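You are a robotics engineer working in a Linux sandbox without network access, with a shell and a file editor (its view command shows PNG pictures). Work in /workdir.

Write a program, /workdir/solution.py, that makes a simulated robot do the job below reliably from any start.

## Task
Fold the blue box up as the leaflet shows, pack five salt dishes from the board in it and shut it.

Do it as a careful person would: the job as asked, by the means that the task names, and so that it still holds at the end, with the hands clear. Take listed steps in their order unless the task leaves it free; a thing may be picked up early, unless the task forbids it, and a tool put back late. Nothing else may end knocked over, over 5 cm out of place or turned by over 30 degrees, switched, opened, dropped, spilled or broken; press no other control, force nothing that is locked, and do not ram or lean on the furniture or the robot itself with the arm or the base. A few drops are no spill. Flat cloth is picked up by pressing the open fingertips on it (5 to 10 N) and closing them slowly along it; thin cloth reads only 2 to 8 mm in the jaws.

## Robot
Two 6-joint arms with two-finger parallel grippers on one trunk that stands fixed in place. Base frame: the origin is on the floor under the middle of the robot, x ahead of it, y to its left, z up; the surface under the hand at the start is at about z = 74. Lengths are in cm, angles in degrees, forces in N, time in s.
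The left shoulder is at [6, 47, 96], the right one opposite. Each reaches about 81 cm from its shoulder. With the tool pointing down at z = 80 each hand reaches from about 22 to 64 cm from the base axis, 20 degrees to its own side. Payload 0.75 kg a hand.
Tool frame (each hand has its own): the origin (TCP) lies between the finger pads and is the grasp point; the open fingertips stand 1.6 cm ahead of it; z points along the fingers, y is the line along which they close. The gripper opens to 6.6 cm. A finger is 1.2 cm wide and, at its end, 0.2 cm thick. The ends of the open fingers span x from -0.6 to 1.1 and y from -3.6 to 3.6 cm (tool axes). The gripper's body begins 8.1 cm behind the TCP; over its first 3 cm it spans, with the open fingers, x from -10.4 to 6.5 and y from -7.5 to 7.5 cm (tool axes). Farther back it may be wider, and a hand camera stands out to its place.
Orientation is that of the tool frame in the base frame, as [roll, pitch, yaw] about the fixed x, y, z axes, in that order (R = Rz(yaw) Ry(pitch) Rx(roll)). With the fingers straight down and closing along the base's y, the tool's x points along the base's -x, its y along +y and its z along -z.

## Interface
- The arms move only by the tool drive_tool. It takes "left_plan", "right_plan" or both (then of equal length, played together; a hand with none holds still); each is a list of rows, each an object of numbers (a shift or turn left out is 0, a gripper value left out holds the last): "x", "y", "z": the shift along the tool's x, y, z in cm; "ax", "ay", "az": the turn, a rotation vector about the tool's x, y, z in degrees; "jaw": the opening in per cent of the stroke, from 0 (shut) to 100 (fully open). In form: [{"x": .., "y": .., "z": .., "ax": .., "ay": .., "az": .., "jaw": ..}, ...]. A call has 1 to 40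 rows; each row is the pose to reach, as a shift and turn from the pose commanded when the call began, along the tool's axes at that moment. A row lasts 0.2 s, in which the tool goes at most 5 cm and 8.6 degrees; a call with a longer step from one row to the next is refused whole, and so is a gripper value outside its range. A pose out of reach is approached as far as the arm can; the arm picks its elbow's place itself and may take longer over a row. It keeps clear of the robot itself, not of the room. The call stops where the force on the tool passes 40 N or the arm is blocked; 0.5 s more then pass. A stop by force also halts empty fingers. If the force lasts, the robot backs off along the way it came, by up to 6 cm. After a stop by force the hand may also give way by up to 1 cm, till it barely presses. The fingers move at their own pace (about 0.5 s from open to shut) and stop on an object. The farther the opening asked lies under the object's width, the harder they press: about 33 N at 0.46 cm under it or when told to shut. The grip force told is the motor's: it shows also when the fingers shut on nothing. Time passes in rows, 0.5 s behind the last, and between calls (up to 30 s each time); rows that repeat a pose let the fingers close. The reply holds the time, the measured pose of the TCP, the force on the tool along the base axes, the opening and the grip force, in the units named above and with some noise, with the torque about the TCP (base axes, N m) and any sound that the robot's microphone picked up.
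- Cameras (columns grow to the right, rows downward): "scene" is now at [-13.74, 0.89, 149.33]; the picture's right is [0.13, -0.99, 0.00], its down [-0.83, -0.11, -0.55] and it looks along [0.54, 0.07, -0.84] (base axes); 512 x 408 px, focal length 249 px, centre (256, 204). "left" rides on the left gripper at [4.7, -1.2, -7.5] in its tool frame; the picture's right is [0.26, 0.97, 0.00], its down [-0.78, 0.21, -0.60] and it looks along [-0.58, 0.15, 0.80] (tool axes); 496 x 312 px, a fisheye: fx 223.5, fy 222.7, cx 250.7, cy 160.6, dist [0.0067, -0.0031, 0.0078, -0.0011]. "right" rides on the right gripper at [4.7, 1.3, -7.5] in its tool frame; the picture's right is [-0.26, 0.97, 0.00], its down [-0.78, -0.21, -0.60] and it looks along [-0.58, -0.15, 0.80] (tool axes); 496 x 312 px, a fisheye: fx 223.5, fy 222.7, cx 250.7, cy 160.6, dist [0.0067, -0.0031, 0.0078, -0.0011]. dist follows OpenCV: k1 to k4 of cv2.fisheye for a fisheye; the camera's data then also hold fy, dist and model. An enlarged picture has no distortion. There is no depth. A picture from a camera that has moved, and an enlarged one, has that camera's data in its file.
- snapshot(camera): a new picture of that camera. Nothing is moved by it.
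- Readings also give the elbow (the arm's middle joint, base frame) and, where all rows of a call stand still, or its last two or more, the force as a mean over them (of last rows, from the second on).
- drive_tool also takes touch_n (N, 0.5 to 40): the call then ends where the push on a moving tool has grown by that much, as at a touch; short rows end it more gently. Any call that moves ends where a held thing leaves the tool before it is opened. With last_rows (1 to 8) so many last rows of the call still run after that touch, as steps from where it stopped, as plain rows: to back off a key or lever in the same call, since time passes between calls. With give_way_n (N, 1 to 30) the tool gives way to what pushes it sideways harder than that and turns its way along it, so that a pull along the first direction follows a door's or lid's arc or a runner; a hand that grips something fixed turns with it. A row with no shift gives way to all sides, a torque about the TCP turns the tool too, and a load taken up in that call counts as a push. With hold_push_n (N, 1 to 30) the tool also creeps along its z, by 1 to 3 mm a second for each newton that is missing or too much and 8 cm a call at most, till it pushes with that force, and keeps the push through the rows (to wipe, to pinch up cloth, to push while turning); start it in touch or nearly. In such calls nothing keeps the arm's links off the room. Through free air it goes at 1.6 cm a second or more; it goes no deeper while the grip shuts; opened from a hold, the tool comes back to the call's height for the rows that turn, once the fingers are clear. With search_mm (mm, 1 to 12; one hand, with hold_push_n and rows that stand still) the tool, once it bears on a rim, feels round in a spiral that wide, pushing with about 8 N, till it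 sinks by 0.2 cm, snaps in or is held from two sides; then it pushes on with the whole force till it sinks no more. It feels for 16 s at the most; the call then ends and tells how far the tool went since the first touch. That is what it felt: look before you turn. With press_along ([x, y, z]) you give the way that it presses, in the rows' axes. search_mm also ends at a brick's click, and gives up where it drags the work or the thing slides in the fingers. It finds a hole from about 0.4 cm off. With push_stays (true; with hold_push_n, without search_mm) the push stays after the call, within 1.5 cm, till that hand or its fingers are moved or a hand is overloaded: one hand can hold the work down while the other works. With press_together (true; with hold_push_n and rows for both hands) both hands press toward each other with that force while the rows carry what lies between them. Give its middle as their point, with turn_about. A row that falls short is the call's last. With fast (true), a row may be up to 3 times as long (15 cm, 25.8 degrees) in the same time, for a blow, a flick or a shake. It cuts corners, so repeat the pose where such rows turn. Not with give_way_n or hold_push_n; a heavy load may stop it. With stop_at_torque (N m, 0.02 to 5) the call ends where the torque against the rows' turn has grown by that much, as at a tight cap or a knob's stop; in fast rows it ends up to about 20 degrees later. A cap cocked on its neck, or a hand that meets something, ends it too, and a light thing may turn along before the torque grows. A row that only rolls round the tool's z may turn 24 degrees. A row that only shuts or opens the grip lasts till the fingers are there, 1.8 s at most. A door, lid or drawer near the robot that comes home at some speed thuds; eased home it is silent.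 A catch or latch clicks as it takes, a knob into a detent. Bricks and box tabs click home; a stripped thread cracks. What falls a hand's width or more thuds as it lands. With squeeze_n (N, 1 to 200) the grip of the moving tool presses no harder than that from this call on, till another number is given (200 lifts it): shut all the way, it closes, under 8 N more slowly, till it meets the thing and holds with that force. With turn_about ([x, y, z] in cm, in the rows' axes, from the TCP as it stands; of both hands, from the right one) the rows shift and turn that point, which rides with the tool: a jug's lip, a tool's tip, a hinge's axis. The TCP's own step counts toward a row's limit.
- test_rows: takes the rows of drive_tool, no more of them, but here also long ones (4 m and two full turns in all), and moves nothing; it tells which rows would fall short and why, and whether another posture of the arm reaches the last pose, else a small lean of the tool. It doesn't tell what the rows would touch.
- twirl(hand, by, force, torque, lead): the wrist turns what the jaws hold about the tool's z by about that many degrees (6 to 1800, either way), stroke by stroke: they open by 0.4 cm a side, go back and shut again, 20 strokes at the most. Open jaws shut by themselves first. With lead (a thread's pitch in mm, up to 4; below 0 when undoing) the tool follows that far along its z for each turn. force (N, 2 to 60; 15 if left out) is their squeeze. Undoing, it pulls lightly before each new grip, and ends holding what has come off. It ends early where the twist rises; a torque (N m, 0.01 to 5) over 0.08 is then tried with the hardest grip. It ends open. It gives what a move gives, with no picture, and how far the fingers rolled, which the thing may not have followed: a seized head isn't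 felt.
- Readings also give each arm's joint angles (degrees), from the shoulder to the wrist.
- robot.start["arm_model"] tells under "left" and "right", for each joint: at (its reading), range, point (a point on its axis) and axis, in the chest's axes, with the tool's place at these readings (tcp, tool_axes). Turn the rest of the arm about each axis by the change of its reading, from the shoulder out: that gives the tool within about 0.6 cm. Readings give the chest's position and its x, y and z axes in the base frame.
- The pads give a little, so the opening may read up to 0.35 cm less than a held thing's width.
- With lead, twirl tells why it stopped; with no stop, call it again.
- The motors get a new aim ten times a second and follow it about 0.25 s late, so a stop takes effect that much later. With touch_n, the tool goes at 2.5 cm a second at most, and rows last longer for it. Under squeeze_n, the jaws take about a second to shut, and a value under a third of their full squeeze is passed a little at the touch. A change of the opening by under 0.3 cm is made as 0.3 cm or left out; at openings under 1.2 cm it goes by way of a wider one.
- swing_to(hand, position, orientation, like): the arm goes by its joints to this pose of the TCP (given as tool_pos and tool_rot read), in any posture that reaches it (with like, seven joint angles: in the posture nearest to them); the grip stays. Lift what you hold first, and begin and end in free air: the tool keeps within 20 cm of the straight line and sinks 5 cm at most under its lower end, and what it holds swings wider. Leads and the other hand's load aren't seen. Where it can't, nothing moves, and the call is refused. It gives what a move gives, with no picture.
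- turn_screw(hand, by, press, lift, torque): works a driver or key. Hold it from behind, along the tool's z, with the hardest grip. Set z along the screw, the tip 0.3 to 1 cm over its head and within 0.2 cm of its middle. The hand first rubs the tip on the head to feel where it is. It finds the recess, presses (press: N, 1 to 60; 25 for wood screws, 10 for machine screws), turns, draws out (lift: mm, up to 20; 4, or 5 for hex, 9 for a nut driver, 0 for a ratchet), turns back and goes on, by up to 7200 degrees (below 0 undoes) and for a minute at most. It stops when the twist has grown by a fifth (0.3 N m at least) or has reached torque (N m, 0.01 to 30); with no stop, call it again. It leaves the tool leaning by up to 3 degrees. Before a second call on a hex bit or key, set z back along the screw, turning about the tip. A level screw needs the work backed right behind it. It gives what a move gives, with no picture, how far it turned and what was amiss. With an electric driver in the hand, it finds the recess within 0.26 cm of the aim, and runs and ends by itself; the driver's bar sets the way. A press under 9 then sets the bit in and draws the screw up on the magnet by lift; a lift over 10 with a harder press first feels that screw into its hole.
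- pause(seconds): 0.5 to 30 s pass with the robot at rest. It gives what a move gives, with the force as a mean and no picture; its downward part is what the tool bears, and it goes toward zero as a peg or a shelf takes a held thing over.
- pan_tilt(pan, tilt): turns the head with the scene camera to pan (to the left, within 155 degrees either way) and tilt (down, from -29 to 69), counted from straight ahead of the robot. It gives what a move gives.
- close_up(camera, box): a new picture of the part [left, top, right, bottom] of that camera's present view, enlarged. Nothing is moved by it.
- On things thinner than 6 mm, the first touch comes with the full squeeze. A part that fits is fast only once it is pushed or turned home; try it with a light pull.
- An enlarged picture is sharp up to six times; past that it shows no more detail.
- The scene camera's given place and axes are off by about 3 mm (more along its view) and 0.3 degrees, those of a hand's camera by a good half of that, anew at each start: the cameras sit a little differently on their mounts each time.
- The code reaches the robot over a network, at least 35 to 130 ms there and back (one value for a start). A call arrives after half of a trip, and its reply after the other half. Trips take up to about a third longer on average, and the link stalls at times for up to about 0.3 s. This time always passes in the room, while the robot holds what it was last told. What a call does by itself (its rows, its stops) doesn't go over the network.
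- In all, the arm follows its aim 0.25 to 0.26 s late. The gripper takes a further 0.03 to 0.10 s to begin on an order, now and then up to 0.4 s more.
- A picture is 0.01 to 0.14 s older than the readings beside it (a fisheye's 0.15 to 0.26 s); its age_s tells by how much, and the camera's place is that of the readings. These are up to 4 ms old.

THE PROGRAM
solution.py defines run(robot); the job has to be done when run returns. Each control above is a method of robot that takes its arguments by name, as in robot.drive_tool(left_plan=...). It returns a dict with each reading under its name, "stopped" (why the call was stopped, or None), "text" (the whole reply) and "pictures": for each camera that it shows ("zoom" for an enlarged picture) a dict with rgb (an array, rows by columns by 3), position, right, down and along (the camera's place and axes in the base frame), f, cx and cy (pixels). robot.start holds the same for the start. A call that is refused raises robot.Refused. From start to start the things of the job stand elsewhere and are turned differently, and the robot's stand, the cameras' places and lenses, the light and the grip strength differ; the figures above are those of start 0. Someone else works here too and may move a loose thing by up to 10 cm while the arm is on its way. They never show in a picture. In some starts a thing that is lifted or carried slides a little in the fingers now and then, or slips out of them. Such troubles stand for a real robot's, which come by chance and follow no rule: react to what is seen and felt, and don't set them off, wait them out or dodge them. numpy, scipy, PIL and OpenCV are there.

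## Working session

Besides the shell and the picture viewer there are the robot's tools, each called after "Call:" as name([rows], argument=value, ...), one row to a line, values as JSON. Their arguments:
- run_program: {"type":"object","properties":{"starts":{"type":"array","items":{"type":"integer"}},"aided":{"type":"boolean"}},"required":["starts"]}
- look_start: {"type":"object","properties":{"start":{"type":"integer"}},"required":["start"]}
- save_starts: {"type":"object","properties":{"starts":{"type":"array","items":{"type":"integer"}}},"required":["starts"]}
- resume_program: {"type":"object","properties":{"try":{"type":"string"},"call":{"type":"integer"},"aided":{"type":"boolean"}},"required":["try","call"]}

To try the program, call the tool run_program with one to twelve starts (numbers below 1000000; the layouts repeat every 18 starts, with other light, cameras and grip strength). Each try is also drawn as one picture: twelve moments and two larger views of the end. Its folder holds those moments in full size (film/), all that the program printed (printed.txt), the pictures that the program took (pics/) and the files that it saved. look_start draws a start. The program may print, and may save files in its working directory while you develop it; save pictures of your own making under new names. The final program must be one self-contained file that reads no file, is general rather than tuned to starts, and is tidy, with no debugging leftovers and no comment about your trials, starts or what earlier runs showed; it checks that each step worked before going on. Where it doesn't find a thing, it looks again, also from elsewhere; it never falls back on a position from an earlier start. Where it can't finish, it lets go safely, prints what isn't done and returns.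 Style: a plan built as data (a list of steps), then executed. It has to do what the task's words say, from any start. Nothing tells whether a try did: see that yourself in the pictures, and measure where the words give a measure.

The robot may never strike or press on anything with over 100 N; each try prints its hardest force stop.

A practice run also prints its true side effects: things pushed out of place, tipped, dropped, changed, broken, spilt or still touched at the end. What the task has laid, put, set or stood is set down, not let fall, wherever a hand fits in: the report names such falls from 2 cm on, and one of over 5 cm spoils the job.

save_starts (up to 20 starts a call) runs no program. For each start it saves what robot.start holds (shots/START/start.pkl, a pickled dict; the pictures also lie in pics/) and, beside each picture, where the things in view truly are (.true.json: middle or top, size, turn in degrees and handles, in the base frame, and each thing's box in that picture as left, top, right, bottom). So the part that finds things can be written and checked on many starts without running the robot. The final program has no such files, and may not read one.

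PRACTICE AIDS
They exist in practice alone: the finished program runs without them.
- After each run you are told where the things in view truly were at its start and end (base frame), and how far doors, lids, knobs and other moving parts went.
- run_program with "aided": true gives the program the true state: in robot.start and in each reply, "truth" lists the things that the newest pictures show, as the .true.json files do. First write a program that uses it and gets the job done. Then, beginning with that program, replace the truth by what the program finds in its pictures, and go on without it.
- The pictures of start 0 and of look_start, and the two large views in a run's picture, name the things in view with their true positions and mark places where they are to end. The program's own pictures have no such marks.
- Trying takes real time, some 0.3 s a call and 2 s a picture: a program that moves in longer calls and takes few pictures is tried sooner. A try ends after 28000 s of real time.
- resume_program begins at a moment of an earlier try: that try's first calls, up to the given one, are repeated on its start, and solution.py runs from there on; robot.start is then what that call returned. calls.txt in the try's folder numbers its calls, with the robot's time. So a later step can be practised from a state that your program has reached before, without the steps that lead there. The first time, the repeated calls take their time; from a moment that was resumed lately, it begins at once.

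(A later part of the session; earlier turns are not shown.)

```bash
cd /workdir && cat src/i_plan.py
```

```text
# ---------------------------------------------------------------- the plan

FLAT_PLACE = Place(vec(34.0, -17.0, 0), vec(2, 2, 9), 1.6)
OPEN_PLACE = Place(vec(35.0, -17.0, 2), vec(2, 2, 9), 1.6)
EAR_PLACE = Place(vec(36.0, -20.0, -31), vec(2, 3, 4), 1.6)
FRONT_PLACE = Place(vec(35.8, -15.0, 8), vec(1, 3, 6), 1.0)
BACK_PLACE = Place(vec(35.5, -20.5, -66), vec(2, 3, 4), 1.5)
LID_PLACE = Place(vec(35.5, -13.5, -88), vec(1.5, 2, 6), 1.5)
PACK_PLACE = Place(vec(35.5, -14.0, -88), vec(1.5, 2, 6), 1.5)

# What a step is called, where the box must be for it, what does it, the angles it should leave, the measures it must,
# the angles that it locks for good, how often it is tried again, and whether it is done even after giving up.
Step = namedtuple("Step", "name place action expect need locks tries tidying", defaults=({}, {}, {}, 4, False))
TRAY = {"front": 89, "top": 88, "inner": 91, "left side": 90.5, "right side": 91, "left front ear": 89, "right front ear": 89}


def side_step(side):
    return Step(f"stand the {side} side wall up", OPEN_PLACE, ("fold_side", side),
                {side + " side": 96, side + " front ear": -44, side + " back ear": -44}, {side + " side": (84, 115)})


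def ear_step(side, end, place=OPEN_PLACE):
    name = f"{side} {end} ear"
    return Step(f"turn the {name} in", place, ("fold_ear", side, end), {name: 84, side + " side": 91}, {name: (79, 115)})


def wing_step(side):
    name = side + " wing"
    return Step(f"fold the lid's {name}", LID_PLACE, ("fold_wing", side), {name: 89}, {name: (83, 115)})


PLAN = [
    Step("push the board aside", None, ("push_board", "right", "board_aside"), need={"board_aside": (0, 2)}, tries=2),
    Step("lift the right side wall's edge", FLAT_PLACE, ("peel_side",), {"right side": 20}, {"right side": (11, 115)}),
    Step("raise the right side wall", FLAT_PLACE, ("fold_side", "right", 105, 3), {"right side": 58}, {"right side": (42, 115)}),
    Step("start the left side wall's crease", OPEN_PLACE, ("crease_by_lever", "left side"), {"left side": 20}, {"left side": (11, 115)}),
    side_step("left"),
    side_step("right"),
    ear_step("right", "back"),
    ear_step("right", "front"),
    ear_step("left", "front"),
    ear_step("left", "back", EAR_PLACE),
    Step("start the front wall's crease", FRONT_PLACE, ("crease_by_lever", "front"), {"front": 21}, {"front": (11, 100)}),
    Step("raise the front wall", FRONT_PLACE, ("raise_front",), {"front": 48}, {"front": (38, 100)}),
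    Step("roll the inner wall into its slots", FRONT_PLACE, ("roll_front",), dict(front=90, top=82, inner=98),
         dict(front=(84, 100), inner=(70, 115)), locks=TRAY),
    Step("start the back wall's crease", FRONT_PLACE, ("crease_back",), {"back": 17}, {"back": (9, 100)}),
    Step("raise the back wall", BACK_PLACE, ("raise_back",), dict(back=46, lid=33), dict(back=(32, 100), lid=(25, 70))),
    wing_step("right"),
    wing_step("left"),
    Step("fold the lid's flap", LID_PLACE, ("fold_tuck",), dict(back=31, lid=32, tuck=67), {"tuck": (48, 85)}),
    *[Step(f"pack dish {count}", PACK_PLACE, ("pack_dish",), need={"dishes": (count, DISH_COUNT)}, tries=6)
      for count in range(1, DISH_COUNT + 1)],
    Step("shut the lid", PACK_PLACE, ("shut_lid",), dict(back=88, lid=93, tuck=86), dict(back=(82, 96), lid=(85, 102))),
    Step("push the board back", None, ("push_board", "left", "board_back"), need={"board_back": (0, 1)}, tidying=True),
]


class Job(Packer):
    """Carries the plan out."""

    place = None

    def measure(self, name):
        if name in self.box.angles:
            return self.box.angles[name]
        return len(self.packed) if name == "dishes" else np.linalg.norm(getattr(self, name)())

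    def meets(self, need):
        return all(low <= self.measure(name) <= high for name, (low, high) in need.items())

    def bring_to(self, place, leeway):
        """Move the box to the best free place, unless it lies within some centimetres of it."""
        standing = self.box.angles["right side"] > 40
        for _ in range(3 if place else 0):
            poses = self.way_to(place, standing)
            distance, angle = apart(self.box.pose, poses[-1])
            if distance < leeway and angle < 3.5 * leeway:
                return
            (self.carry if standing else self.drag)(poses)
            self.look()
            leeway = 2.0

    def carry_out(self, step):
        leeway, reason = 2.0 if step.place is not self.place else 4.0, "it does not stay as it should"
        self.place, self.caution = step.place, 0.0
        for _ in range(step.tries + 1):
            if self.meets(step.need):
                break
            expect = step.expect
            try:
                self.bring_to(step.place, leeway)
                getattr(self, step.action[0])(*step.action[1:])
            except (Moved, Cramped) as trouble:
                leeway, reason = 0.7, trouble
                self.note("trouble", trouble)
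                continue
            except Blocked as trouble:
                reason, self.caution = trouble, self.caution + 0.3
                expect = {name: self.box.angles[name] for name in expect}
                self.note("trouble", trouble)
                for side in reversed(SIDES):
                    self.retreat(side)
            self.look(expect)
            if "dishes" in step.need:
                self.count_dishes()
        if not self.meets(step.need):
            raise Trouble(reason)
        self.box, self.locked = self.box.folded(step.locks), [*self.locked, *step.locks]

    def attempt(self, name, action, *arguments):
        """Whether something could be done; if not, the hands let go and the reason is told."""
        try:
            action(*arguments)
            return True
        except (Trouble, self.robot.Refused) as trouble:
            print(f"Could not {name}: {trouble}.")
        for side in reversed(SIDES):
            with suppress(Trouble, self.robot.Refused):
                self.retreat(side)
        return False

    def work_through(self, plan):
        """Do the steps in their order. Once one has failed, only tidy up, and tell what is left."""
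        if not (self.attempt("find the box", self.find_blank_and_calibrate) and self.attempt("find the dishes", self.survey)):
            return print("Nothing is done.")
        undone = []
        for step in plan:
            if (undone and not step.tidying) or not self.attempt(step.name, self.carry_out, step):
                undone.append(step.name)
        self.attempt("take the hands away", self.park_both)
        print("Not done: " + "; ".join(undone) if undone else "The box is folded, packed and shut.")


def run(robot):
    Job(robot).work_through(PLAN)
```

Call:
run_program(starts=[54,55,59,70,71,72,76,82,85,88,73,74], aided=true)

```text
start 54: the program ran to its end; ended at 1359 s after 661 calls; force stops 2, the hardest at 47 N; side effects: none; picture: runs/118_start54/film.png
truly, at the start (base frame, cm): blue box middle [29.3, -13.1, 74.1], turned -102.0 degrees; salt dish middle [41.1, 11.5, 76.4], turned -103.0 degrees; blue box inside top [29.5, -13.1, 74.3], turned -102.0 degrees; salt dish middle [31.0, 21.6, 76.4], turned -103.0 degrees; salt dish middle [46.6, 18.1, 76.4], turned -103.0 degrees; salt dish middle [33.3, 13.3, 76.4], turned -103.0 degrees; salt dish middle [38.8, 19.8, 76.4], turned -103.0 degrees; blue box back wall middle [37.2, -14.7, 74.1], turned to -0.0 degrees (shut 90.0, open 0.0); blue box lid middle [44.7, -16.2, 74.1], turned to -0.0 degrees (shut 90.0, open 0.0); blue box left back ear middle [40.2, 0.1, 74.1], turned to 0.0 degrees (shut 90.0, open 0.0); blue box left lid wing middle [47.8, -2.5, 74.1], turned to 0.0 degrees (shut 90.0, open 0.0); blue box lid flap middle [51.7, -17.7, 74.1], turned to -0.0 degrees (shut 90.0, open 0.0); board middle [38.0, 16.1, 74.6], turned -103.0 degrees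; blue box left side middle [32.4, 1.7, 74.1], turned to 0.0 degrees (shut 90.0, open 0.0); blue box right lid wing middle [42.1, -30.1, 74.1], turned to 0.0 degrees (shut 90.0, open 0.0); blue box right back ear middle [34.1, -29.5, 74.1], turned to 0.0 degrees (shut 90.0, open 0.0)
truly, at the end (base frame, cm): blue box inside top [36.1, -14.3, 74.3], turned 180.0 degrees; orange t-shirt middle [56.4, 43.2, 77.2], its own corners (two of the hem, then the upper outer ends) [[55.9, 51.1, 74.1], [56.9, 43.9, 74.1], [46.6, 38.2, 74.1], [64.1, 48.7, 74.1]], the middle of its top edge [54.2, 34.8, 74.5], 21% lying open; blue box back wall middle [36.1, -20.4, 76.1], turned to 87.0 degrees (shut 90.0, open 0.0); blue box lid middle [36.1, -14.8, 77.8], turned to 96.0 degrees (shut 90.0, open 0.0); board middle [38.0, 16.1, 74.6], turned -103.0 degrees; blue box right lid wing middle [23.4, -14.6, 76.3], turned to 89.1 degrees (shut 90.0, open 0.0); blue box left side middle [49.3, -14.1, 76.1], turned to 89.7 degrees (shut 90.0, open 0.0); blue box right side middle [23.0, -14.1, 76.1], turned to 90.9 degrees (shut 90.0, open 0.0); blue box wall top middle [36.1, -8.2, 78.1], turned to 88.7 degrees (shut 90.0, open 0.0); blue box lid flap middle [36.1, -9.1, 75.9], turned to 83.3 degrees (shut 90.0, open 0.0); blue box inner wall middle [36.1, -8.6, 76.2], turned to 90.3 degrees (shut 90.0, open 0.0); blue box front wall middle [36.1, -7.9, 76.1], turned to 89.2 degrees (shut 90.0, open 0.0)
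truly, parts that move: blue box back wall turns from 90 (shut) to 0 (open) degrees: -0 at the start, -0.4 to 91.3 on the way, 87 at the end; blue box lid turns from 90 (shut) to 0 (open) degrees: -0 at the start, -0 to 96 on the way, 96 at the end; blue box left back ear turns from 90 (shut) to 0 (open) degrees: 0 at the start, -45.7 to 147.9 on the way, 89.3 at the end; blue box left lid wing turns from 90 (shut) to 0 (open) degrees: 0 at the start, 0 to 150.9 on the way, 87.8 at the end; blue box lid flap turns from 90 (shut) to 0 (open) degrees: -0 at the start, -12.3 to 115.5 on the way, 83.3 at the end; blue box left side turns from 90 (shut) to 0 (open) degrees: 0 at the start, -0.1 to 150.6 on the way, 89.7 at the end; blue box right lid wing turns from 90 (shut) to 0 (open) degrees: 0 at the start, 0 to 153.1 on the way, 89.1 at the end; blue box right back ear turns from 90 (shut) to 0 (open) degrees: 0 at the start, -78.9 to 149.3 on the way, 89.3 at the end

start 55: the program ran to its end; ended at 1229 s after 573 calls; force stops 1, the hardest at 40 N; side effects: none; picture: runs/118_start55/film.png
truly, at the start (base frame, cm): blue box middle [31.0, -17.6, 74.1], turned -81.0 degrees; salt dish middle [49.5, 17.0, 76.4], turned -90.0 degrees; blue box inside top [31.2, -17.6, 74.3], turned -81.0 degrees; salt dish middle [37.5, 9.4, 76.4], turned -90.0 degrees; salt dish middle [45.5, 9.4, 76.4], turned -90.0 degrees; salt dish middle [41.5, 17.0, 76.4], turned -90.0 degrees; salt dish middle [33.5, 17.0, 76.4], turned -90.0 degrees; blue box back wall middle [39.0, -16.3, 74.1], turned to -0.0 degrees (shut 90.0, open 0.0); blue box left side middle [28.7, -2.6, 74.1], turned to 0.0 degrees (shut 90.0, open 0.0); blue box left back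 ear middle [36.7, -1.4, 74.1], turned to 0.0 degrees (shut 90.0, open 0.0); board middle [41.5, 13.2, 74.6], turned -90.0 degrees; blue box front wall middle [23.0, -18.8, 74.1], turned to -0.0 degrees (shut 90.0, open 0.0); blue box lid middle [46.6, -15.2, 74.1], turned to -0.0 degrees (shut 90.0, open 0.0); blue box left lid wing middle [44.7, -1.2, 74.1], turned to 0.0 degrees (shut 90.0, open 0.0); blue box left front ear middle [20.6, -3.9, 74.1], turned to 0.0 degrees (shut 90.0, open 0.0); blue box wall top middle [20.7, -19.2, 74.1], turned to -0.0 degrees (shut 90.0, open 0.0)
truly, at the end (base frame, cm): blue box inside top [35.7, -14.6, 74.3], turned -177.0 degrees; orange t-shirt middle [56.4, 43.2, 77.2], its own corners (two of the hem, then the upper outer ends) [[55.9, 51.1, 74.1], [56.9, 43.9, 74.1], [46.6, 38.2, 74.1], [64.1, 48.7, 74.1]], the middle of its top edge [54.2, 34.8, 74.5], 21% lying open; blue box back wall middle [36.0, -20.7, 76.1], turned to 87.0 degrees (shut 90.0, open 0.0); blue box lid middle [35.7, -15.1, 77.8], turned to 95.9 degrees (shut 90.0, open 0.0); blue box right lid wing middle [23.0, -15.6, 76.3], turned to 90.3 degrees (shut 90.0, open 0.0); blue box right side middle [22.6, -15.1, 76.1], turned to 91.4 degrees (shut 90.0, open 0.0); board middle [41.5, 13.2, 74.6], turned -90.0 degrees; blue box left side middle [48.8, -13.8, 76.1], turned to 90.6 degrees (shut 90.0, open 0.0); blue box wall top middle [35.4, -8.6, 78.1], turned to 87.4 degrees (shut 90.0, open 0.0); blue box lid flap middle [35.4, -9.4, 75.9], turned to 83.4 degrees (shut 90.0, open 0.0); blue box inner wall middle [35.4, -9.0, 76.2], turned to 91.6 degrees (shut 90.0, open 0.0); blue box front wall middle [35.4, -8.3, 76.1], turned to 89.2 degrees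 (shut 90.0, open 0.0)
truly, parts that move: blue box back wall turns from 90 (shut) to 0 (open) degrees: -0 at the start, -0.5 to 90.6 on the way, 87 at the end; blue box left side turns from 90 (shut) to 0 (open) degrees: 0 at the start, 0 to 159.2 on the way, 90.6 at the end; blue box left back ear turns from 90 (shut) to 0 (open) degrees: 0 at the start, -75.4 to 149.6 on the way, 89.3 at the end; blue box front wall turns from 90 (shut) to 0 (open) degrees: -0 at the start, -0.1 to 90.7 on the way, 89.2 at the end; blue box lid turns from 90 (shut) to 0 (open) degrees: -0 at the start, -0.1 to 95.9 on the way, 95.9 at the end; blue box left lid wing turns from 90 (shut) to 0 (open) degrees: 0 at the start, -1 to 150.9 on the way, 88.7 at the end; blue box left front ear turns from 90 (shut) to 0 (open) degrees: 0 at the start, -75.5 to 145.8 on the way, 86.1 at the end; blue box wall top turns from 90 (shut) to 0 (open) degrees: -0 at the start, -1.4 to 98.7 on the way, 87.4 at the end

start 59: the program ran to its end; ended at 1313 s after 618 calls; force stops 1, the hardest at 40 N; side effects: none; picture: runs/118_start59/film.png
truly, at the start (base frame, cm): blue box middle [34.4, -12.7, 74.1], turned -69.0 degrees; salt dish middle [37.8, 14.0, 76.4], turned -90.0 degrees; blue box inside top [34.6, -12.6, 74.3], turned -69.0 degrees; salt dish middle [41.8, 21.5, 76.4], turned -90.0 degrees; salt dish middle [49.8, 21.5, 76.4], turned -90.0 degrees; salt dish middle [45.8, 13.9, 76.4], turned -90.0 degrees; salt dish middle [33.8, 21.6, 76.4], turned -90.0 degrees; blue box back wall middle [42.0, -9.7, 74.1], turned to -0.0 degrees (shut 90.0, open 0.0); blue box front wall middle [26.9, -15.7, 74.1], turned to -0.0 degrees (shut 90.0,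 open 0.0); blue box left side middle [28.9, 1.4, 74.1], turned to 0.0 degrees (shut 90.0, open 0.0); blue box wall top middle [24.7, -16.5, 74.1], turned to -0.0 degrees (shut 90.0, open 0.0); blue box left back ear middle [36.4, 4.3, 74.1], turned to 0.0 degrees (shut 90.0, open 0.0); blue box lid middle [49.1, -7.0, 74.1], turned to -0.0 degrees (shut 90.0, open 0.0); blue box inner wall middle [22.7, -17.3, 74.1], turned to 0.0 degrees (shut 90.0, open 0.0); blue box left front ear middle [21.2, -1.7, 74.1], turned to 0.0 degrees (shut 90.0, open 0.0); board middle [41.8, 17.7, 74.6], turned -90.0 degrees
truly, at the end (base frame, cm): blue box middle [35.9, -13.9, 74.1], turned -178.0 degrees; blue box inside top [35.9, -14.1, 74.3], turned -178.0 degrees; orange t-shirt middle [56.4, 48.2, 77.2], its own corners (two of the hem, then the upper outer ends) [[55.9, 56.1, 74.1], [56.9, 48.9, 74.1], [46.6, 43.2, 74.1], [64.1, 53.7, 74.1]], the middle of its top edge [54.2, 39.8, 74.5], 21% lying open; blue box back wall middle [36.0, -20.1, 76.1], turned to 86.9 degrees (shut 90.0, open 0.0); blue box lid middle [35.9, -14.6, 77.9], turned to 94.9 degrees (shut 90.0, open 0.0); board middle [41.8, 17.7, 74.6], turned -90.0 degrees; blue box right lid wing middle [23.2, -14.7, 76.4], turned to 90.3 degrees (shut 90.0, open 0.0); blue box right side middle [22.8, -14.2, 76.1], turned to 91.7 degrees (shut 90.0, open 0.0); blue box left side middle [49.0, -13.5, 76.1], turned to 91.7 degrees (shut 90.0, open 0.0); blue box lid flap middle [35.7, -8.9, 76.2], turned to 84.4 degrees (shut 90.0, open 0.0); blue box wall top middle [35.7, -8.0, 78.1], turned to 87.4 degrees (shut 90.0, open 0.0); blue box inner wall middle [35.7, -8.4, 76.2], turned to 91.5 degrees (shut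 90.0, open 0.0); blue box front wall middle [35.7, -7.7, 76.1], turned to 89.2 degrees (shut 90.0, open 0.0)
truly, parts that move: blue box back wall turns from 90 (shut) to 0 (open) degrees: -0 at the start, -0.4 to 91 on the way, 86.9 at the end; blue box front wall turns from 90 (shut) to 0 (open) degrees: -0 at the start, -0.1 to 90.9 on the way, 89.2 at the end; blue box left side turns from 90 (shut) to 0 (open) degrees: 0 at the start, 0 to 158 on the way, 91.7 at the end; blue box wall top turns from 90 (shut) to 0 (open) degrees: -0 at the start, -7 to 99.1 on the way, 87.4 at the end; blue box left back ear turns from 90 (shut) to 0 (open) degrees: 0 at the start, -70.7 to 149 on the way, 89.4 at the end; blue box lid turns from 90 (shut) to 0 (open) degrees: -0 at the start, -0.5 to 94.9 on the way, 94.9 at the end; blue box inner wall turns from 90 (shut) to 0 (open) degrees: 0 at the start, -10.6 to 109.8 on the way, 91.5 at the end; blue box left front ear turns from 90 (shut) to 0 (open) degrees: 0 at the start, -70.8 to 146.6 on the way, 86.9 at the end

start 70: the program ran to its end; ended at 466 s after 215 calls; force stops 1, the hardest at 40 N; side effects: none; picture: runs/118_start70/film.png
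truly, at the start (base frame, cm): blue box middle [32.9, -14.2, 74.1], turned -103.0 degrees; salt dish middle [33.7, 20.9, 76.4], turned -93.0 degrees; blue box inside top [33.1, -14.3, 74.3], turned -103.0 degrees; salt dish middle [41.7, 20.5, 76.4], turned -93.0 degrees; salt dish middle [45.3, 12.7, 76.4], turned -93.0 degrees; salt dish middle [37.3, 13.1, 76.4], turned -93.0 degrees; salt dish middle [49.7, 20.1, 76.4], turned -93.0 degrees; blue box left side middle [36.3, 0.5, 74.1], turned to 0.0 degrees (shut 90.0, open 0.0); board middle [41.5, 16.7, 74.6], turned -93.0 degrees; blue box back wall middle [40.9, -16.0, 74.1], turned to -0.0 degrees (shut 90.0, open 0.0); blue box left back ear middle [44.1, -1.3, 74.1], turned to 0.0 degrees (shut 90.0, open 0.0); blue box front wall middle [25.0, -12.4, 74.1], turned to -0.0 degrees (shut 90.0, open 0.0); blue box left front ear middle [28.2, 2.3, 74.1], turned to 0.0 degrees (shut 90.0, open 0.0); blue box wall top middle [22.8, -11.9, 74.1], turned to -0.0 degrees (shut 90.0, open 0.0); blue box inner wall middle [20.6, -11.4, 74.1], turned to 0.0 degrees (shut 90.0, open 0.0); blue box left lid wing middle [51.7, -4.0, 74.1], turned to 0.0 degrees (shut 90.0, open 0.0)
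truly, at the end (base frame, cm): blue box middle [33.3, -15.6, 74.2], turned -103.0 degrees; salt dish middle [33.7, 20.9, 76.4], turned -93.0 degrees; blue box inside top [33.5, -15.6, 74.3], turned -103.0 degrees; salt dish middle [41.7, 20.5, 76.4], turned -93.0 degrees; salt dish middle [45.3, 12.7, 76.4], turned -93.0 degrees; salt dish middle [37.3, 13.1, 76.4], turned -93.0 degrees; salt dish middle [49.7, 20.1, 76.4], turned -93.0 degrees; orange t-shirt middle [56.4, 48.2, 77.2], its own corners (two of the hem, then the upper outer ends) [[55.9, 56.1, 74.1], [56.8, 48.9, 74.1], [46.6, 43.3, 74.1], [64.1, 53.7, 74.1]], the middle of its top edge [54.2, 39.8, 74.5], 21% lying open; blue box right lid wing middle [45.8, -32.9, 74.2], turned to 0.0 degrees (shut 90.0, open 0.0); blue box right side middle [30.5, -28.4, 76.1], turned to 90.6 degrees (shut 90.0, open 0.0); blue box right back ear middle [36.6, -27.5, 76.1], turned to 89.6 degrees (shut 90.0, open 0.0); blue box right front ear middle [25.1, -24.8, 76.1], turned to 84.6 degrees (shut 90.0, open 0.0); board middle [41.5, 16.7, 74.6], turned -93.0 degrees; blue box back wall middle [41.2, -17.4, 74.2], turned to -0.0 degrees (shut 90.0, open 0.0); blue box lid middle [48.7, -19.0, 74.1], turned to 0.0 degrees (shut 90.0, open 0.0); blue box lid flap middle [55.7, -20.6, 74.2], turned to 0.1 degrees (shut 90.0, open 0.0)
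truly, parts that move: blue box left side turns from 90 (shut) to 0 (open) degrees: 0 at the start, 0 to 155.9 on the way, 91 at the end; blue box back wall turns from 90 (shut) to 0 (open) degrees: -0 at the start, -0 to 11.5 on the way, -0 at the end; blue box left back ear turns from 90 (shut) to 0 (open) degrees: 0 at the start, -63.9 to 1.2 on the way, -34 at the end; blue box front wall turns from 90 (shut) to 0 (open) degrees: -0 at the start, -0 to 1 on the way, 0.2 at the end; blue box left front ear turns from 90 (shut) to 0 (open) degrees: 0 at the start, -63.9 to 31 on the way, 3.7 at the end; blue box wall top turns from 90 (shut) to 0 (open) degrees: -0 at the start, -0 to 0.8 on the way, 0.6 at the end; blue box inner wall turns from 90 (shut) to 0 (open) degrees: 0 at the start, 0 to 0.4 on the way, 0.4 at the end; blue box left lid wing turns from 90 (shut) to 0 (open) degrees: 0 at the start, -0.1 to 15.4 on the way, 1.9 at the end

start 71: the program ran to its end; ended at 1292 s after 633 calls; force stops 0; side effects: none; picture: runs/118_start71/film.png
truly, at the start (base frame, cm): blue box middle [32.8, -13.0, 74.1], turned -105.0 degrees; salt dish middle [56.8, 19.6, 76.4], turned -73.0 degrees; blue box inside top [32.9, -13.1, 74.3], turned -105.0 degrees; salt dish middle [43.1, 23.4, 76.4], turned -73.0 degrees; salt dish middle [58.4, 28.1, 76.4], turned -73.0 degrees; salt dish middle [49.2, 17.3, 76.4], turned -73.0 degrees; salt dish middle [50.8, 25.8, 76.4], turned -73.0 degrees; board middle [51.9, 22.1, 74.6], turned -73.0 degrees; blue box left side middle [36.8, 1.6, 74.1], turned to 0.0 degrees (shut 90.0, open 0.0); blue box back wall middle [40.6, -15.2, 74.1], turned to -0.0 degrees (shut 90.0, open 0.0);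 blue box front wall middle [24.9, -10.8, 74.1], turned to -0.0 degrees (shut 90.0, open 0.0); blue box left back ear middle [44.6, -0.6, 74.1], turned to 0.0 degrees (shut 90.0, open 0.0); blue box wall top middle [22.7, -10.2, 74.1], turned to -0.0 degrees (shut 90.0, open 0.0); blue box left front ear middle [28.9, 3.7, 74.1], turned to 0.0 degrees (shut 90.0, open 0.0); blue box inner wall middle [20.6, -9.6, 74.1], turned to -0.0 degrees (shut 90.0, open 0.0); blue box lid middle [47.9, -17.2, 74.1], turned to -0.0 degrees (shut 90.0, open 0.0)
truly, at the end (base frame, cm): blue box middle [36.5, -13.6, 74.1], turned -178.0 degrees; blue box inside top [36.5, -13.8, 74.3], turned -178.0 degrees; orange t-shirt middle [61.4, 48.2, 77.2], its own corners (two of the hem, then the upper outer ends) [[60.9, 56.1, 74.1], [61.8, 48.9, 74.1], [51.6, 43.3, 74.1], [69.1, 53.7, 74.1]], the middle of its top edge [59.2, 39.8, 74.5], 21% lying open; blue box back wall middle [36.8, -19.9, 76.1], turned to 86.8 degrees (shut 90.0, open 0.0); board middle [51.9, 22.1, 74.6], turned -73.0 degrees; blue box lid middle [36.5, -14.3, 77.9], turned to 94.3 degrees (shut 90.0, open 0.0); blue box right lid wing middle [23.9, -14.6, 76.5], turned to 90.7 degrees (shut 90.0, open 0.0); blue box right side middle [23.4, -14.1, 76.1], turned to 91.9 degrees (shut 90.0, open 0.0); blue box left side middle [49.6, -13.1, 76.1], turned to 90.5 degrees (shut 90.0, open 0.0); blue box lid flap middle [36.3, -8.6, 76.3], turned to 85.0 degrees (shut 90.0, open 0.0); blue box wall top middle [36.3, -7.7, 78.1], turned to 87.8 degrees (shut 90.0, open 0.0); blue box inner wall middle [36.3, -8.1, 76.2], turned to 91.2 degrees (shut 90.0, open 0.0); blue box front wall middle [36.3, -7.4, 76.1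], turned to 89.2 degrees (shut 90.0, open 0.0)
truly, parts that move: blue box left side turns from 90 (shut) to 0 (open) degrees: 0 at the start, 0 to 159.3 on the way, 90.5 at the end; blue box back wall turns from 90 (shut) to 0 (open) degrees: -0 at the start, -0.3 to 90.6 on the way, 86.8 at the end; blue box front wall turns from 90 (shut) to 0 (open) degrees: -0 at the start, -0.1 to 90.7 on the way, 89.2 at the end; blue box left back ear turns from 90 (shut) to 0 (open) degrees: 0 at the start, -74.8 to 148.4 on the way, 89.3 at the end; blue box wall top turns from 90 (shut) to 0 (open) degrees: -0 at the start, -0 to 98.9 on the way, 87.8 at the end; blue box left front ear turns from 90 (shut) to 0 (open) degrees: 0 at the start, -74.8 to 146.8 on the way, 89.5 at the end; blue box inner wall turns from 90 (shut) to 0 (open) degrees: -0 at the start, -0 to 107.4 on the way, 91.2 at the end; blue box lid turns from 90 (shut) to 0 (open) degrees: -0 at the start, -0.3 to 94.3 on the way, 94.3 at the end

start 72: the program ran to its end; ended at 1306 s after 600 calls; force stops 1, the hardest at 40 N; side effects: none; picture: runs/118_start72/film.png
truly, at the start (base frame, cm): blue box middle [29.3, -13.0, 74.1], turned -102.0 degrees; salt dish middle [41.1, 11.5, 76.4], turned -103.0 degrees; blue box inside top [29.5, -13.1, 74.3], turned -102.0 degrees; salt dish middle [31.0, 21.6, 76.4], turned -103.0 degrees; salt dish middle [46.6, 18.1, 76.4], turned -103.0 degrees; salt dish middle [33.3, 13.3, 76.4], turned -103.0 degrees; salt dish middle [38.8, 19.8, 76.4], turned -103.0 degrees; board middle [38.0, 16.1, 74.6], turned -103.0 degrees; blue box front wall middle [21.3, -11.4, 74.1], turned to -0.0 degrees (shut 90.0, open 0.0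); blue box left side middle [32.3, 1.8, 74.1], turned to 0.0 degrees (shut 90.0, open 0.0); blue box wall top middle [19.1, -10.9, 74.1], turned to -0.0 degrees (shut 90.0, open 0.0); blue box left front ear middle [24.3, 3.4, 74.1], turned to 0.0 degrees (shut 90.0, open 0.0); blue box inner wall middle [16.9, -10.5, 74.1], turned to -0.0 degrees (shut 90.0, open 0.0); blue box back wall middle [37.2, -14.7, 74.1], turned to -0.0 degrees (shut 90.0, open 0.0); blue box left back ear middle [40.2, 0.1, 74.1], turned to 0.0 degrees (shut 90.0, open 0.0); orange t-shirt middle [56.4, 43.2, 77.2], its own corners (two of the hem, then the upper outer ends) [[55.9, 51.1, 74.1], [56.8, 43.9, 74.1], [46.6, 38.3, 74.1], [64.1, 48.7, 74.1]], the middle of its top edge [54.2, 34.8, 74.5], 21% lying open
truly, at the end (base frame, cm): blue box inside top [35.4, -13.3, 74.3], turned -179.0 degrees; orange t-shirt middle [56.4, 43.2, 77.2], its own corners (two of the hem, then the upper outer ends) [[55.9, 51.1, 74.1], [56.8, 43.9, 74.1], [46.6, 38.3, 74.1], [64.1, 48.7, 74.1]], the middle of its top edge [54.2, 34.8, 74.5], 21% lying open; blue box back wall middle [35.5, -19.4, 76.1], turned to 87.0 degrees (shut 90.0, open 0.0); board middle [38.0, 16.1, 74.6], turned -103.0 degrees; blue box lid middle [35.4, -13.8, 77.7], turned to 96.3 degrees (shut 90.0, open 0.0); blue box right lid wing middle [22.6, -14.0, 76.3], turned to 88.8 degrees (shut 90.0, open 0.0); blue box left side middle [48.5, -12.8, 76.1], turned to 89.9 degrees (shut 90.0, open 0.0); blue box right side middle [22.3, -13.4, 76.1], turned to 91.8 degrees (shut 90.0, open 0.0); blue box lid flap middle [35.2, -8.1, 75.9], turned to 83.0 degrees (shut 90.0, open 0.0); blue box wall top middle [35.2, -7.3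, 78.1], turned to 86.9 degrees (shut 90.0, open 0.0); blue box inner wall middle [35.2, -7.7, 76.2], turned to 92.1 degrees (shut 90.0, open 0.0); blue box front wall middle [35.2, -6.9, 76.1], turned to 89.2 degrees (shut 90.0, open 0.0)
truly, parts that move: blue box front wall turns from 90 (shut) to 0 (open) degrees: -0 at the start, -0.1 to 90.9 on the way, 89.2 at the end; blue box left side turns from 90 (shut) to 0 (open) degrees: 0 at the start, -0.1 to 147.6 on the way, 89.9 at the end; blue box wall top turns from 90 (shut) to 0 (open) degrees: -0 at the start, -0 to 98.5 on the way, 86.9 at the end; blue box left front ear turns from 90 (shut) to 0 (open) degrees: 0 at the start, -33.4 to 142.7 on the way, 89.5 at the end; blue box inner wall turns from 90 (shut) to 0 (open) degrees: -0 at the start, -0.3 to 108.9 on the way, 92.1 at the end; blue box back wall turns from 90 (shut) to 0 (open) degrees: -0 at the start, -0.3 to 90.6 on the way, 87 at the end; blue box left back ear turns from 90 (shut) to 0 (open) degrees: 0 at the start, -33.3 to 146.5 on the way, 89.3 at the end; blue box right back ear turns from 90 (shut) to 0 (open) degrees: 0 at the start, -78.9 to 149.1 on the way, 89.4 at the end

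start 76: the program ran to its end; ended at 1435 s after 723 calls; force stops 5, the hardest at 40 N; side effects: none; picture: runs/118_start76/film.png
truly, at the start (base frame, cm): blue box middle [42.8, -25.9, 74.1], turned -77.0 degrees; salt dish middle [62.4, 6.3, 76.4], turned -91.0 degrees; blue box inside top [42.9, -25.9, 74.3], turned -77.0 degrees; salt dish middle [46.4, 6.6, 76.4], turned -91.0 degrees; salt dish middle [58.2, -1.2, 76.4], turned -91.0 degrees; salt dish middle [54.4, 6.5, 76.4], turned -91.0 degrees; salt dish middle [50.2, -1.1, 76.4], turned -91.0 degrees; blue box front wall middle [34.8, -27.8, 74.1], turned to -0.0 degrees (shut 90.0, open 0.0); blue box left front ear middle [31.4, -13.1, 74.1], turned to 0.0 degrees (shut 90.0, open 0.0); blue box wall top middle [32.6, -28.3, 74.1], turned to -0.0 degrees (shut 90.0, open 0.0); blue box left side middle [39.4, -11.2, 74.1], turned to 0.0 degrees (shut 90.0, open 0.0); blue box inner wall middle [30.4, -28.8, 74.1], turned to 0.0 degrees (shut 90.0, open 0.0); blue box back wall middle [50.7, -24.1, 74.1], turned to -0.0 degrees (shut 90.0, open 0.0); blue box left back ear middle [47.3, -9.5, 74.1], turned to 0.0 degrees (shut 90.0, open 0.0); blue box lid middle [58.1, -22.5, 74.1], turned to -0.0 degrees (shut 90.0, open 0.0); blue box left lid wing middle [55.2, -8.6, 74.1], turned to 0.0 degrees (shut 90.0, open 0.0)
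truly, at the end (base frame, cm): blue box middle [37.0, -15.0, 74.1], turned -177.0 degrees; blue box inside top [37.0, -15.1, 74.3], turned -177.0 degrees; blue box back wall middle [37.4, -21.2, 76.1], turned to 86.9 degrees (shut 90.0, open 0.0); blue box lid middle [37.1, -15.7, 77.9], turned to 94.6 degrees (shut 90.0, open 0.0); orange t-shirt middle [66.4, 33.2, 77.2], its own corners (two of the hem, then the upper outer ends) [[65.9, 41.1, 74.1], [66.8, 33.9, 74.1], [56.6, 28.3, 74.1], [74.1, 38.7, 74.1]], the middle of its top edge [64.2, 24.8, 74.5], 21% lying open; blue box right lid wing middle [24.4, -16.1, 76.5], turned to 92.1 degrees (shut 90.0, open 0.0); blue box right side middle [24.0, -15.6, 76.1], turned to 91.5 degrees (shut 90.0, open 0.0); blue box left side middle [50.2, -14.3, 76.1], turned to 89.3 degrees (shut 90.0, open 0.0); blue box lid flap middle [36.8, -9.9, 76.2], turned to 84.8 degrees (shut 90.0, open 0.0); blue box wall top middle [36.7, -9.1, 78.1], turned to 83.4 degrees (shut 90.0, open 0.0); blue box inner wall middle [36.7, -9.5, 76.2], turned to 95.5 degrees (shut 90.0, open 0.0); blue box front wall middle [36.7, -8.8, 76.1], turned to 89.3 degrees (shut 90.0, open 0.0); blue box right front ear middle [26.1, -9.7, 76.0], turned to 89.5 degrees (shut 90.0, open 0.0)
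truly, parts that move: blue box front wall turns from 90 (shut) to 0 (open) degrees: -0 at the start, -0.1 to 90.8 on the way, 89.3 at the end; blue box left front ear turns from 90 (shut) to 0 (open) degrees: 0 at the start, -35.9 to 148.1 on the way, 89.5 at the end; blue box wall top turns from 90 (shut) to 0 (open) degrees: -0 at the start, -0 to 98.7 on the way, 83.4 at the end; blue box left side turns from 90 (shut) to 0 (open) degrees: 0 at the start, -0.1 to 148.5 on the way, 89.3 at the end; blue box inner wall turns from 90 (shut) to 0 (open) degrees: 0 at the start, -0.2 to 109.8 on the way, 95.5 at the end; blue box back wall turns from 90 (shut) to 0 (open) degrees: -0 at the start, -0.3 to 91.1 on the way, 86.9 at the end; blue box left back ear turns from 90 (shut) to 0 (open) degrees: 0 at the start, -35.8 to 146.8 on the way, 89.2 at the end; blue box lid turns from 90 (shut) to 0 (open) degrees: -0 at the start, -0 to 94.6 on the way, 94.6 at the end

start 82: the program ran to its end; ended at 1344 s after 620 calls; force stops 1, the hardest at 42 N; side effects: none; picture: runs/118_start82/film.png
truly, at the start (base frame, cm): blue box middle [33.1, -27.0, 74.1], turned -110.0 degrees; salt dish middle [38.9, 6.9, 76.4], turned -3.0 degrees; blue box inside top [33.2, -27.1, 74.3], turned -110.0 degrees; salt dish middle [38.5, -1.1, 76.4], turned -3.0 degrees; salt dish middle [46.7, 10.5, 76.4], turned -3.0 degrees; salt dish middle [39.3, 14.9, 76.4], turned -3.0 degrees; salt dish middle [46.3, 2.5, 76.4], turned -3.0 degrees; board middle [42.7, 6.7, 74.6], turned -3.0 degrees; blue box back wall middle [40.7, -29.7, 74.1], turned to -0.0 degrees (shut 90.0, open 0.0); blue box front wall middle [25.4, -24.2, 74.1], turned to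 -0.0 degrees (shut 90.0, open 0.0); blue box left side middle [38.2, -12.8, 74.1], turned to 0.0 degrees (shut 90.0, open 0.0); blue box wall top middle [23.3, -23.5, 74.1], turned to -0.0 degrees (shut 90.0, open 0.0); blue box left back ear middle [45.7, -15.5, 74.1], turned to 0.0 degrees (shut 90.0, open 0.0); blue box inner wall middle [21.2, -22.7, 74.1], turned to 0.0 degrees (shut 90.0, open 0.0); blue box left front ear middle [30.4, -10.0, 74.1], turned to 0.0 degrees (shut 90.0, open 0.0); blue box lid middle [47.9, -32.3, 74.1], turned to -0.0 degrees (shut 90.0, open 0.0)
truly, at the end (base frame, cm): blue box middle [35.9, -13.3, 74.1], turned -178.0 degrees; blue box inside top [36.0, -13.5, 74.3], turned -178.0 degrees; orange t-shirt middle [56.4, 33.2, 77.2], its own corners (two of the hem, then the upper outer ends) [[55.9, 41.1, 74.1], [56.8, 33.9, 74.1], [46.6, 28.3, 74.1], [64.1, 38.7, 74.1]], the middle of its top edge [54.2, 24.8, 74.5], 21% lying open; blue box back wall middle [36.2, -19.6, 76.1], turned to 86.9 degrees (shut 90.0, open 0.0); blue box lid middle [36.0, -14.0, 77.8], turned to 95.7 degrees (shut 90.0, open 0.0); blue box right lid wing middle [23.3, -14.3, 76.4], turned to 91.1 degrees (shut 90.0, open 0.0); blue box right side middle [22.9, -13.8, 76.1], turned to 91.8 degrees (shut 90.0, open 0.0); blue box left side middle [49.1, -12.8, 76.1], turned to 90.6 degrees (shut 90.0, open 0.0); blue box lid flap middle [35.7, -8.3, 76.0], turned to 83.6 degrees (shut 90.0, open 0.0); blue box wall top middle [35.7, -7.4, 78.1], turned to 86.3 degrees (shut 90.0, open 0.0); blue box inner wall middle [35.7, -7.8, 76.2], turned to 92.7 degrees (shut 90.0, open 0.0); blue box front wall middle [35.7, -7.1, 76.1], turned to 89.2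 degrees (shut 90.0, open 0.0); blue box right front ear middle [25.1, -7.9, 76.0], turned to 89.5 degrees (shut 90.0, open 0.0)
truly, parts that move: blue box back wall turns from 90 (shut) to 0 (open) degrees: -0 at the start, -1.1 to 90.6 on the way, 86.9 at the end; blue box front wall turns from 90 (shut) to 0 (open) degrees: -0 at the start, -0.1 to 90.9 on the way, 89.2 at the end; blue box left side turns from 90 (shut) to 0 (open) degrees: 0 at the start, -0.1 to 159.7 on the way, 90.6 at the end; blue box wall top turns from 90 (shut) to 0 (open) degrees: -0 at the start, -0 to 99 on the way, 86.3 at the end; blue box left back ear turns from 90 (shut) to 0 (open) degrees: 0 at the start, -75.9 to 151.6 on the way, 89.3 at the end; blue box inner wall turns from 90 (shut) to 0 (open) degrees: 0 at the start, -0.3 to 109.4 on the way, 92.7 at the end; blue box left front ear turns from 90 (shut) to 0 (open) degrees: 0 at the start, -76 to 148.9 on the way, 89.5 at the end; blue box lid turns from 90 (shut) to 0 (open) degrees: -0 at the start, -0.1 to 96.3 on the way, 95.7 at the end

start 85: the program ran to its end; ended at 1350 s after 645 calls; force stops 1, the hardest at 40 N; side effects: none; picture: runs/118_start85/film.png
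truly, at the start (base frame, cm): blue box middle [32.9, -14.4, 74.1], turned -62.0 degrees; salt dish middle [43.1, 25.3, 76.4], turned -86.0 degrees; blue box inside top [33.1, -14.3, 74.3], turned -62.0 degrees; salt dish middle [51.1, 25.9, 76.4], turned -86.0 degrees; salt dish middle [39.7, 17.5, 76.4], turned -86.0 degrees; salt dish middle [47.6, 18.0, 76.4], turned -86.0 degrees; salt dish middle [35.2, 24.8, 76.4], turned -86.0 degrees; blue box back wall middle [40.1, -10.6, 74.1], turned to -0.0 degrees (shut 90.0, open 0.0); blue box left back ear middle [32.9, 2.7, 74.1], turned to 0.0 degrees (shut 90.0, open 0.0); blue box left side middle [25.8, -1.1, 74.1], turned to 0.0 degrees (shut 90.0, open 0.0); blue box lid middle [46.8, -7.0, 74.1], turned to -0.0 degrees (shut 90.0, open 0.0); blue box front wall middle [25.7, -18.2, 74.1], turned to -0.0 degrees (shut 90.0, open 0.0); blue box left lid wing middle [40.4, 5.6, 74.1], turned to 0.0 degrees (shut 90.0, open 0.0); blue box wall top middle [23.7, -19.3, 74.1], turned to -0.0 degrees (shut 90.0, open 0.0); blue box left front ear middle [18.5, -5.0, 74.1], turned to 0.0 degrees (shut 90.0, open 0.0); blue box inner wall middle [21.8, -20.4, 74.1], turned to 0.0 degrees (shut 90.0, open 0.0)
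truly, at the end (base frame, cm): blue box inside top [34.7, -14.9, 74.3], turned -179.0 degrees; orange t-shirt middle [56.4, 48.2, 77.2], its own corners (two of the hem, then the upper outer ends) [[55.9, 56.1, 74.1], [56.9, 48.9, 74.1], [46.6, 43.2, 74.1], [64.1, 53.7, 74.1]], the middle of its top edge [54.2, 39.8, 74.5], 21% lying open; blue box back wall middle [34.8, -21.0, 76.1], turned to 86.9 degrees (shut 90.0, open 0.0); board middle [43.4, 21.6, 74.6], turned -86.0 degrees; blue box lid middle [34.7, -15.4, 77.8], turned to 95.8 degrees (shut 90.0, open 0.0); blue box right lid wing middle [22.0, -15.3, 76.3], turned to 90.3 degrees (shut 90.0, open 0.0); blue box left side middle [47.8, -14.6, 76.1], turned to 90.8 degrees (shut 90.0, open 0.0); blue box right side middle [21.6, -14.8, 76.1], turned to 91.8 degrees (shut 90.0, open 0.0); blue box wall top middle [34.7, -8.8, 78.1], turned to 89.9 degrees (shut 90.0, open 0.0); blue box lid flap middle [34.7, -9.7, 76.0], turned to 83.5 degrees (shut 90.0, open 0.0); blue box inner wall middle [34.7, -9.2, 76.2], turned to 89.0 degrees (shut 90.0, open 0.0); blue box front wall middle [34.7, -8.5, 76.1], turned to 89.2 degrees (shut 90.0, open 0.0)
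truly, parts that move: blue box back wall turns from 90 (shut) to 0 (open) degrees: -0 at the start, -0.5 to 90.7 on the way, 86.9 at the end; blue box left back ear turns from 90 (shut) to 0 (open) degrees: 0 at the start, -71.1 to 151.1 on the way, 89.3 at the end; blue box left side turns from 90 (shut) to 0 (open) degrees: 0 at the start, 0 to 158.2 on the way, 90.8 at the end; blue box lid turns from 90 (shut) to 0 (open) degrees: -0 at the start, -0.1 to 96 on the way, 95.8 at the end; blue box front wall turns from 90 (shut) to 0 (open) degrees: -0 at the start, -0.1 to 90.9 on the way, 89.2 at the end; blue box left lid wing turns from 90 (shut) to 0 (open) degrees: 0 at the start, -0.1 to 152.9 on the way, 90 at the end; blue box wall top turns from 90 (shut) to 0 (open) degrees: -0 at the start, -0.1 to 98.9 on the way, 89.9 at the end; blue box left front ear turns from 90 (shut) to 0 (open) degrees: 0 at the start, -71.2 to 145.2 on the way, 85.8 at the end

start 88: the program ran to its end; ended at 465 s after 219 calls; force stops 0; side effects: none; picture: runs/118_start88/film.png
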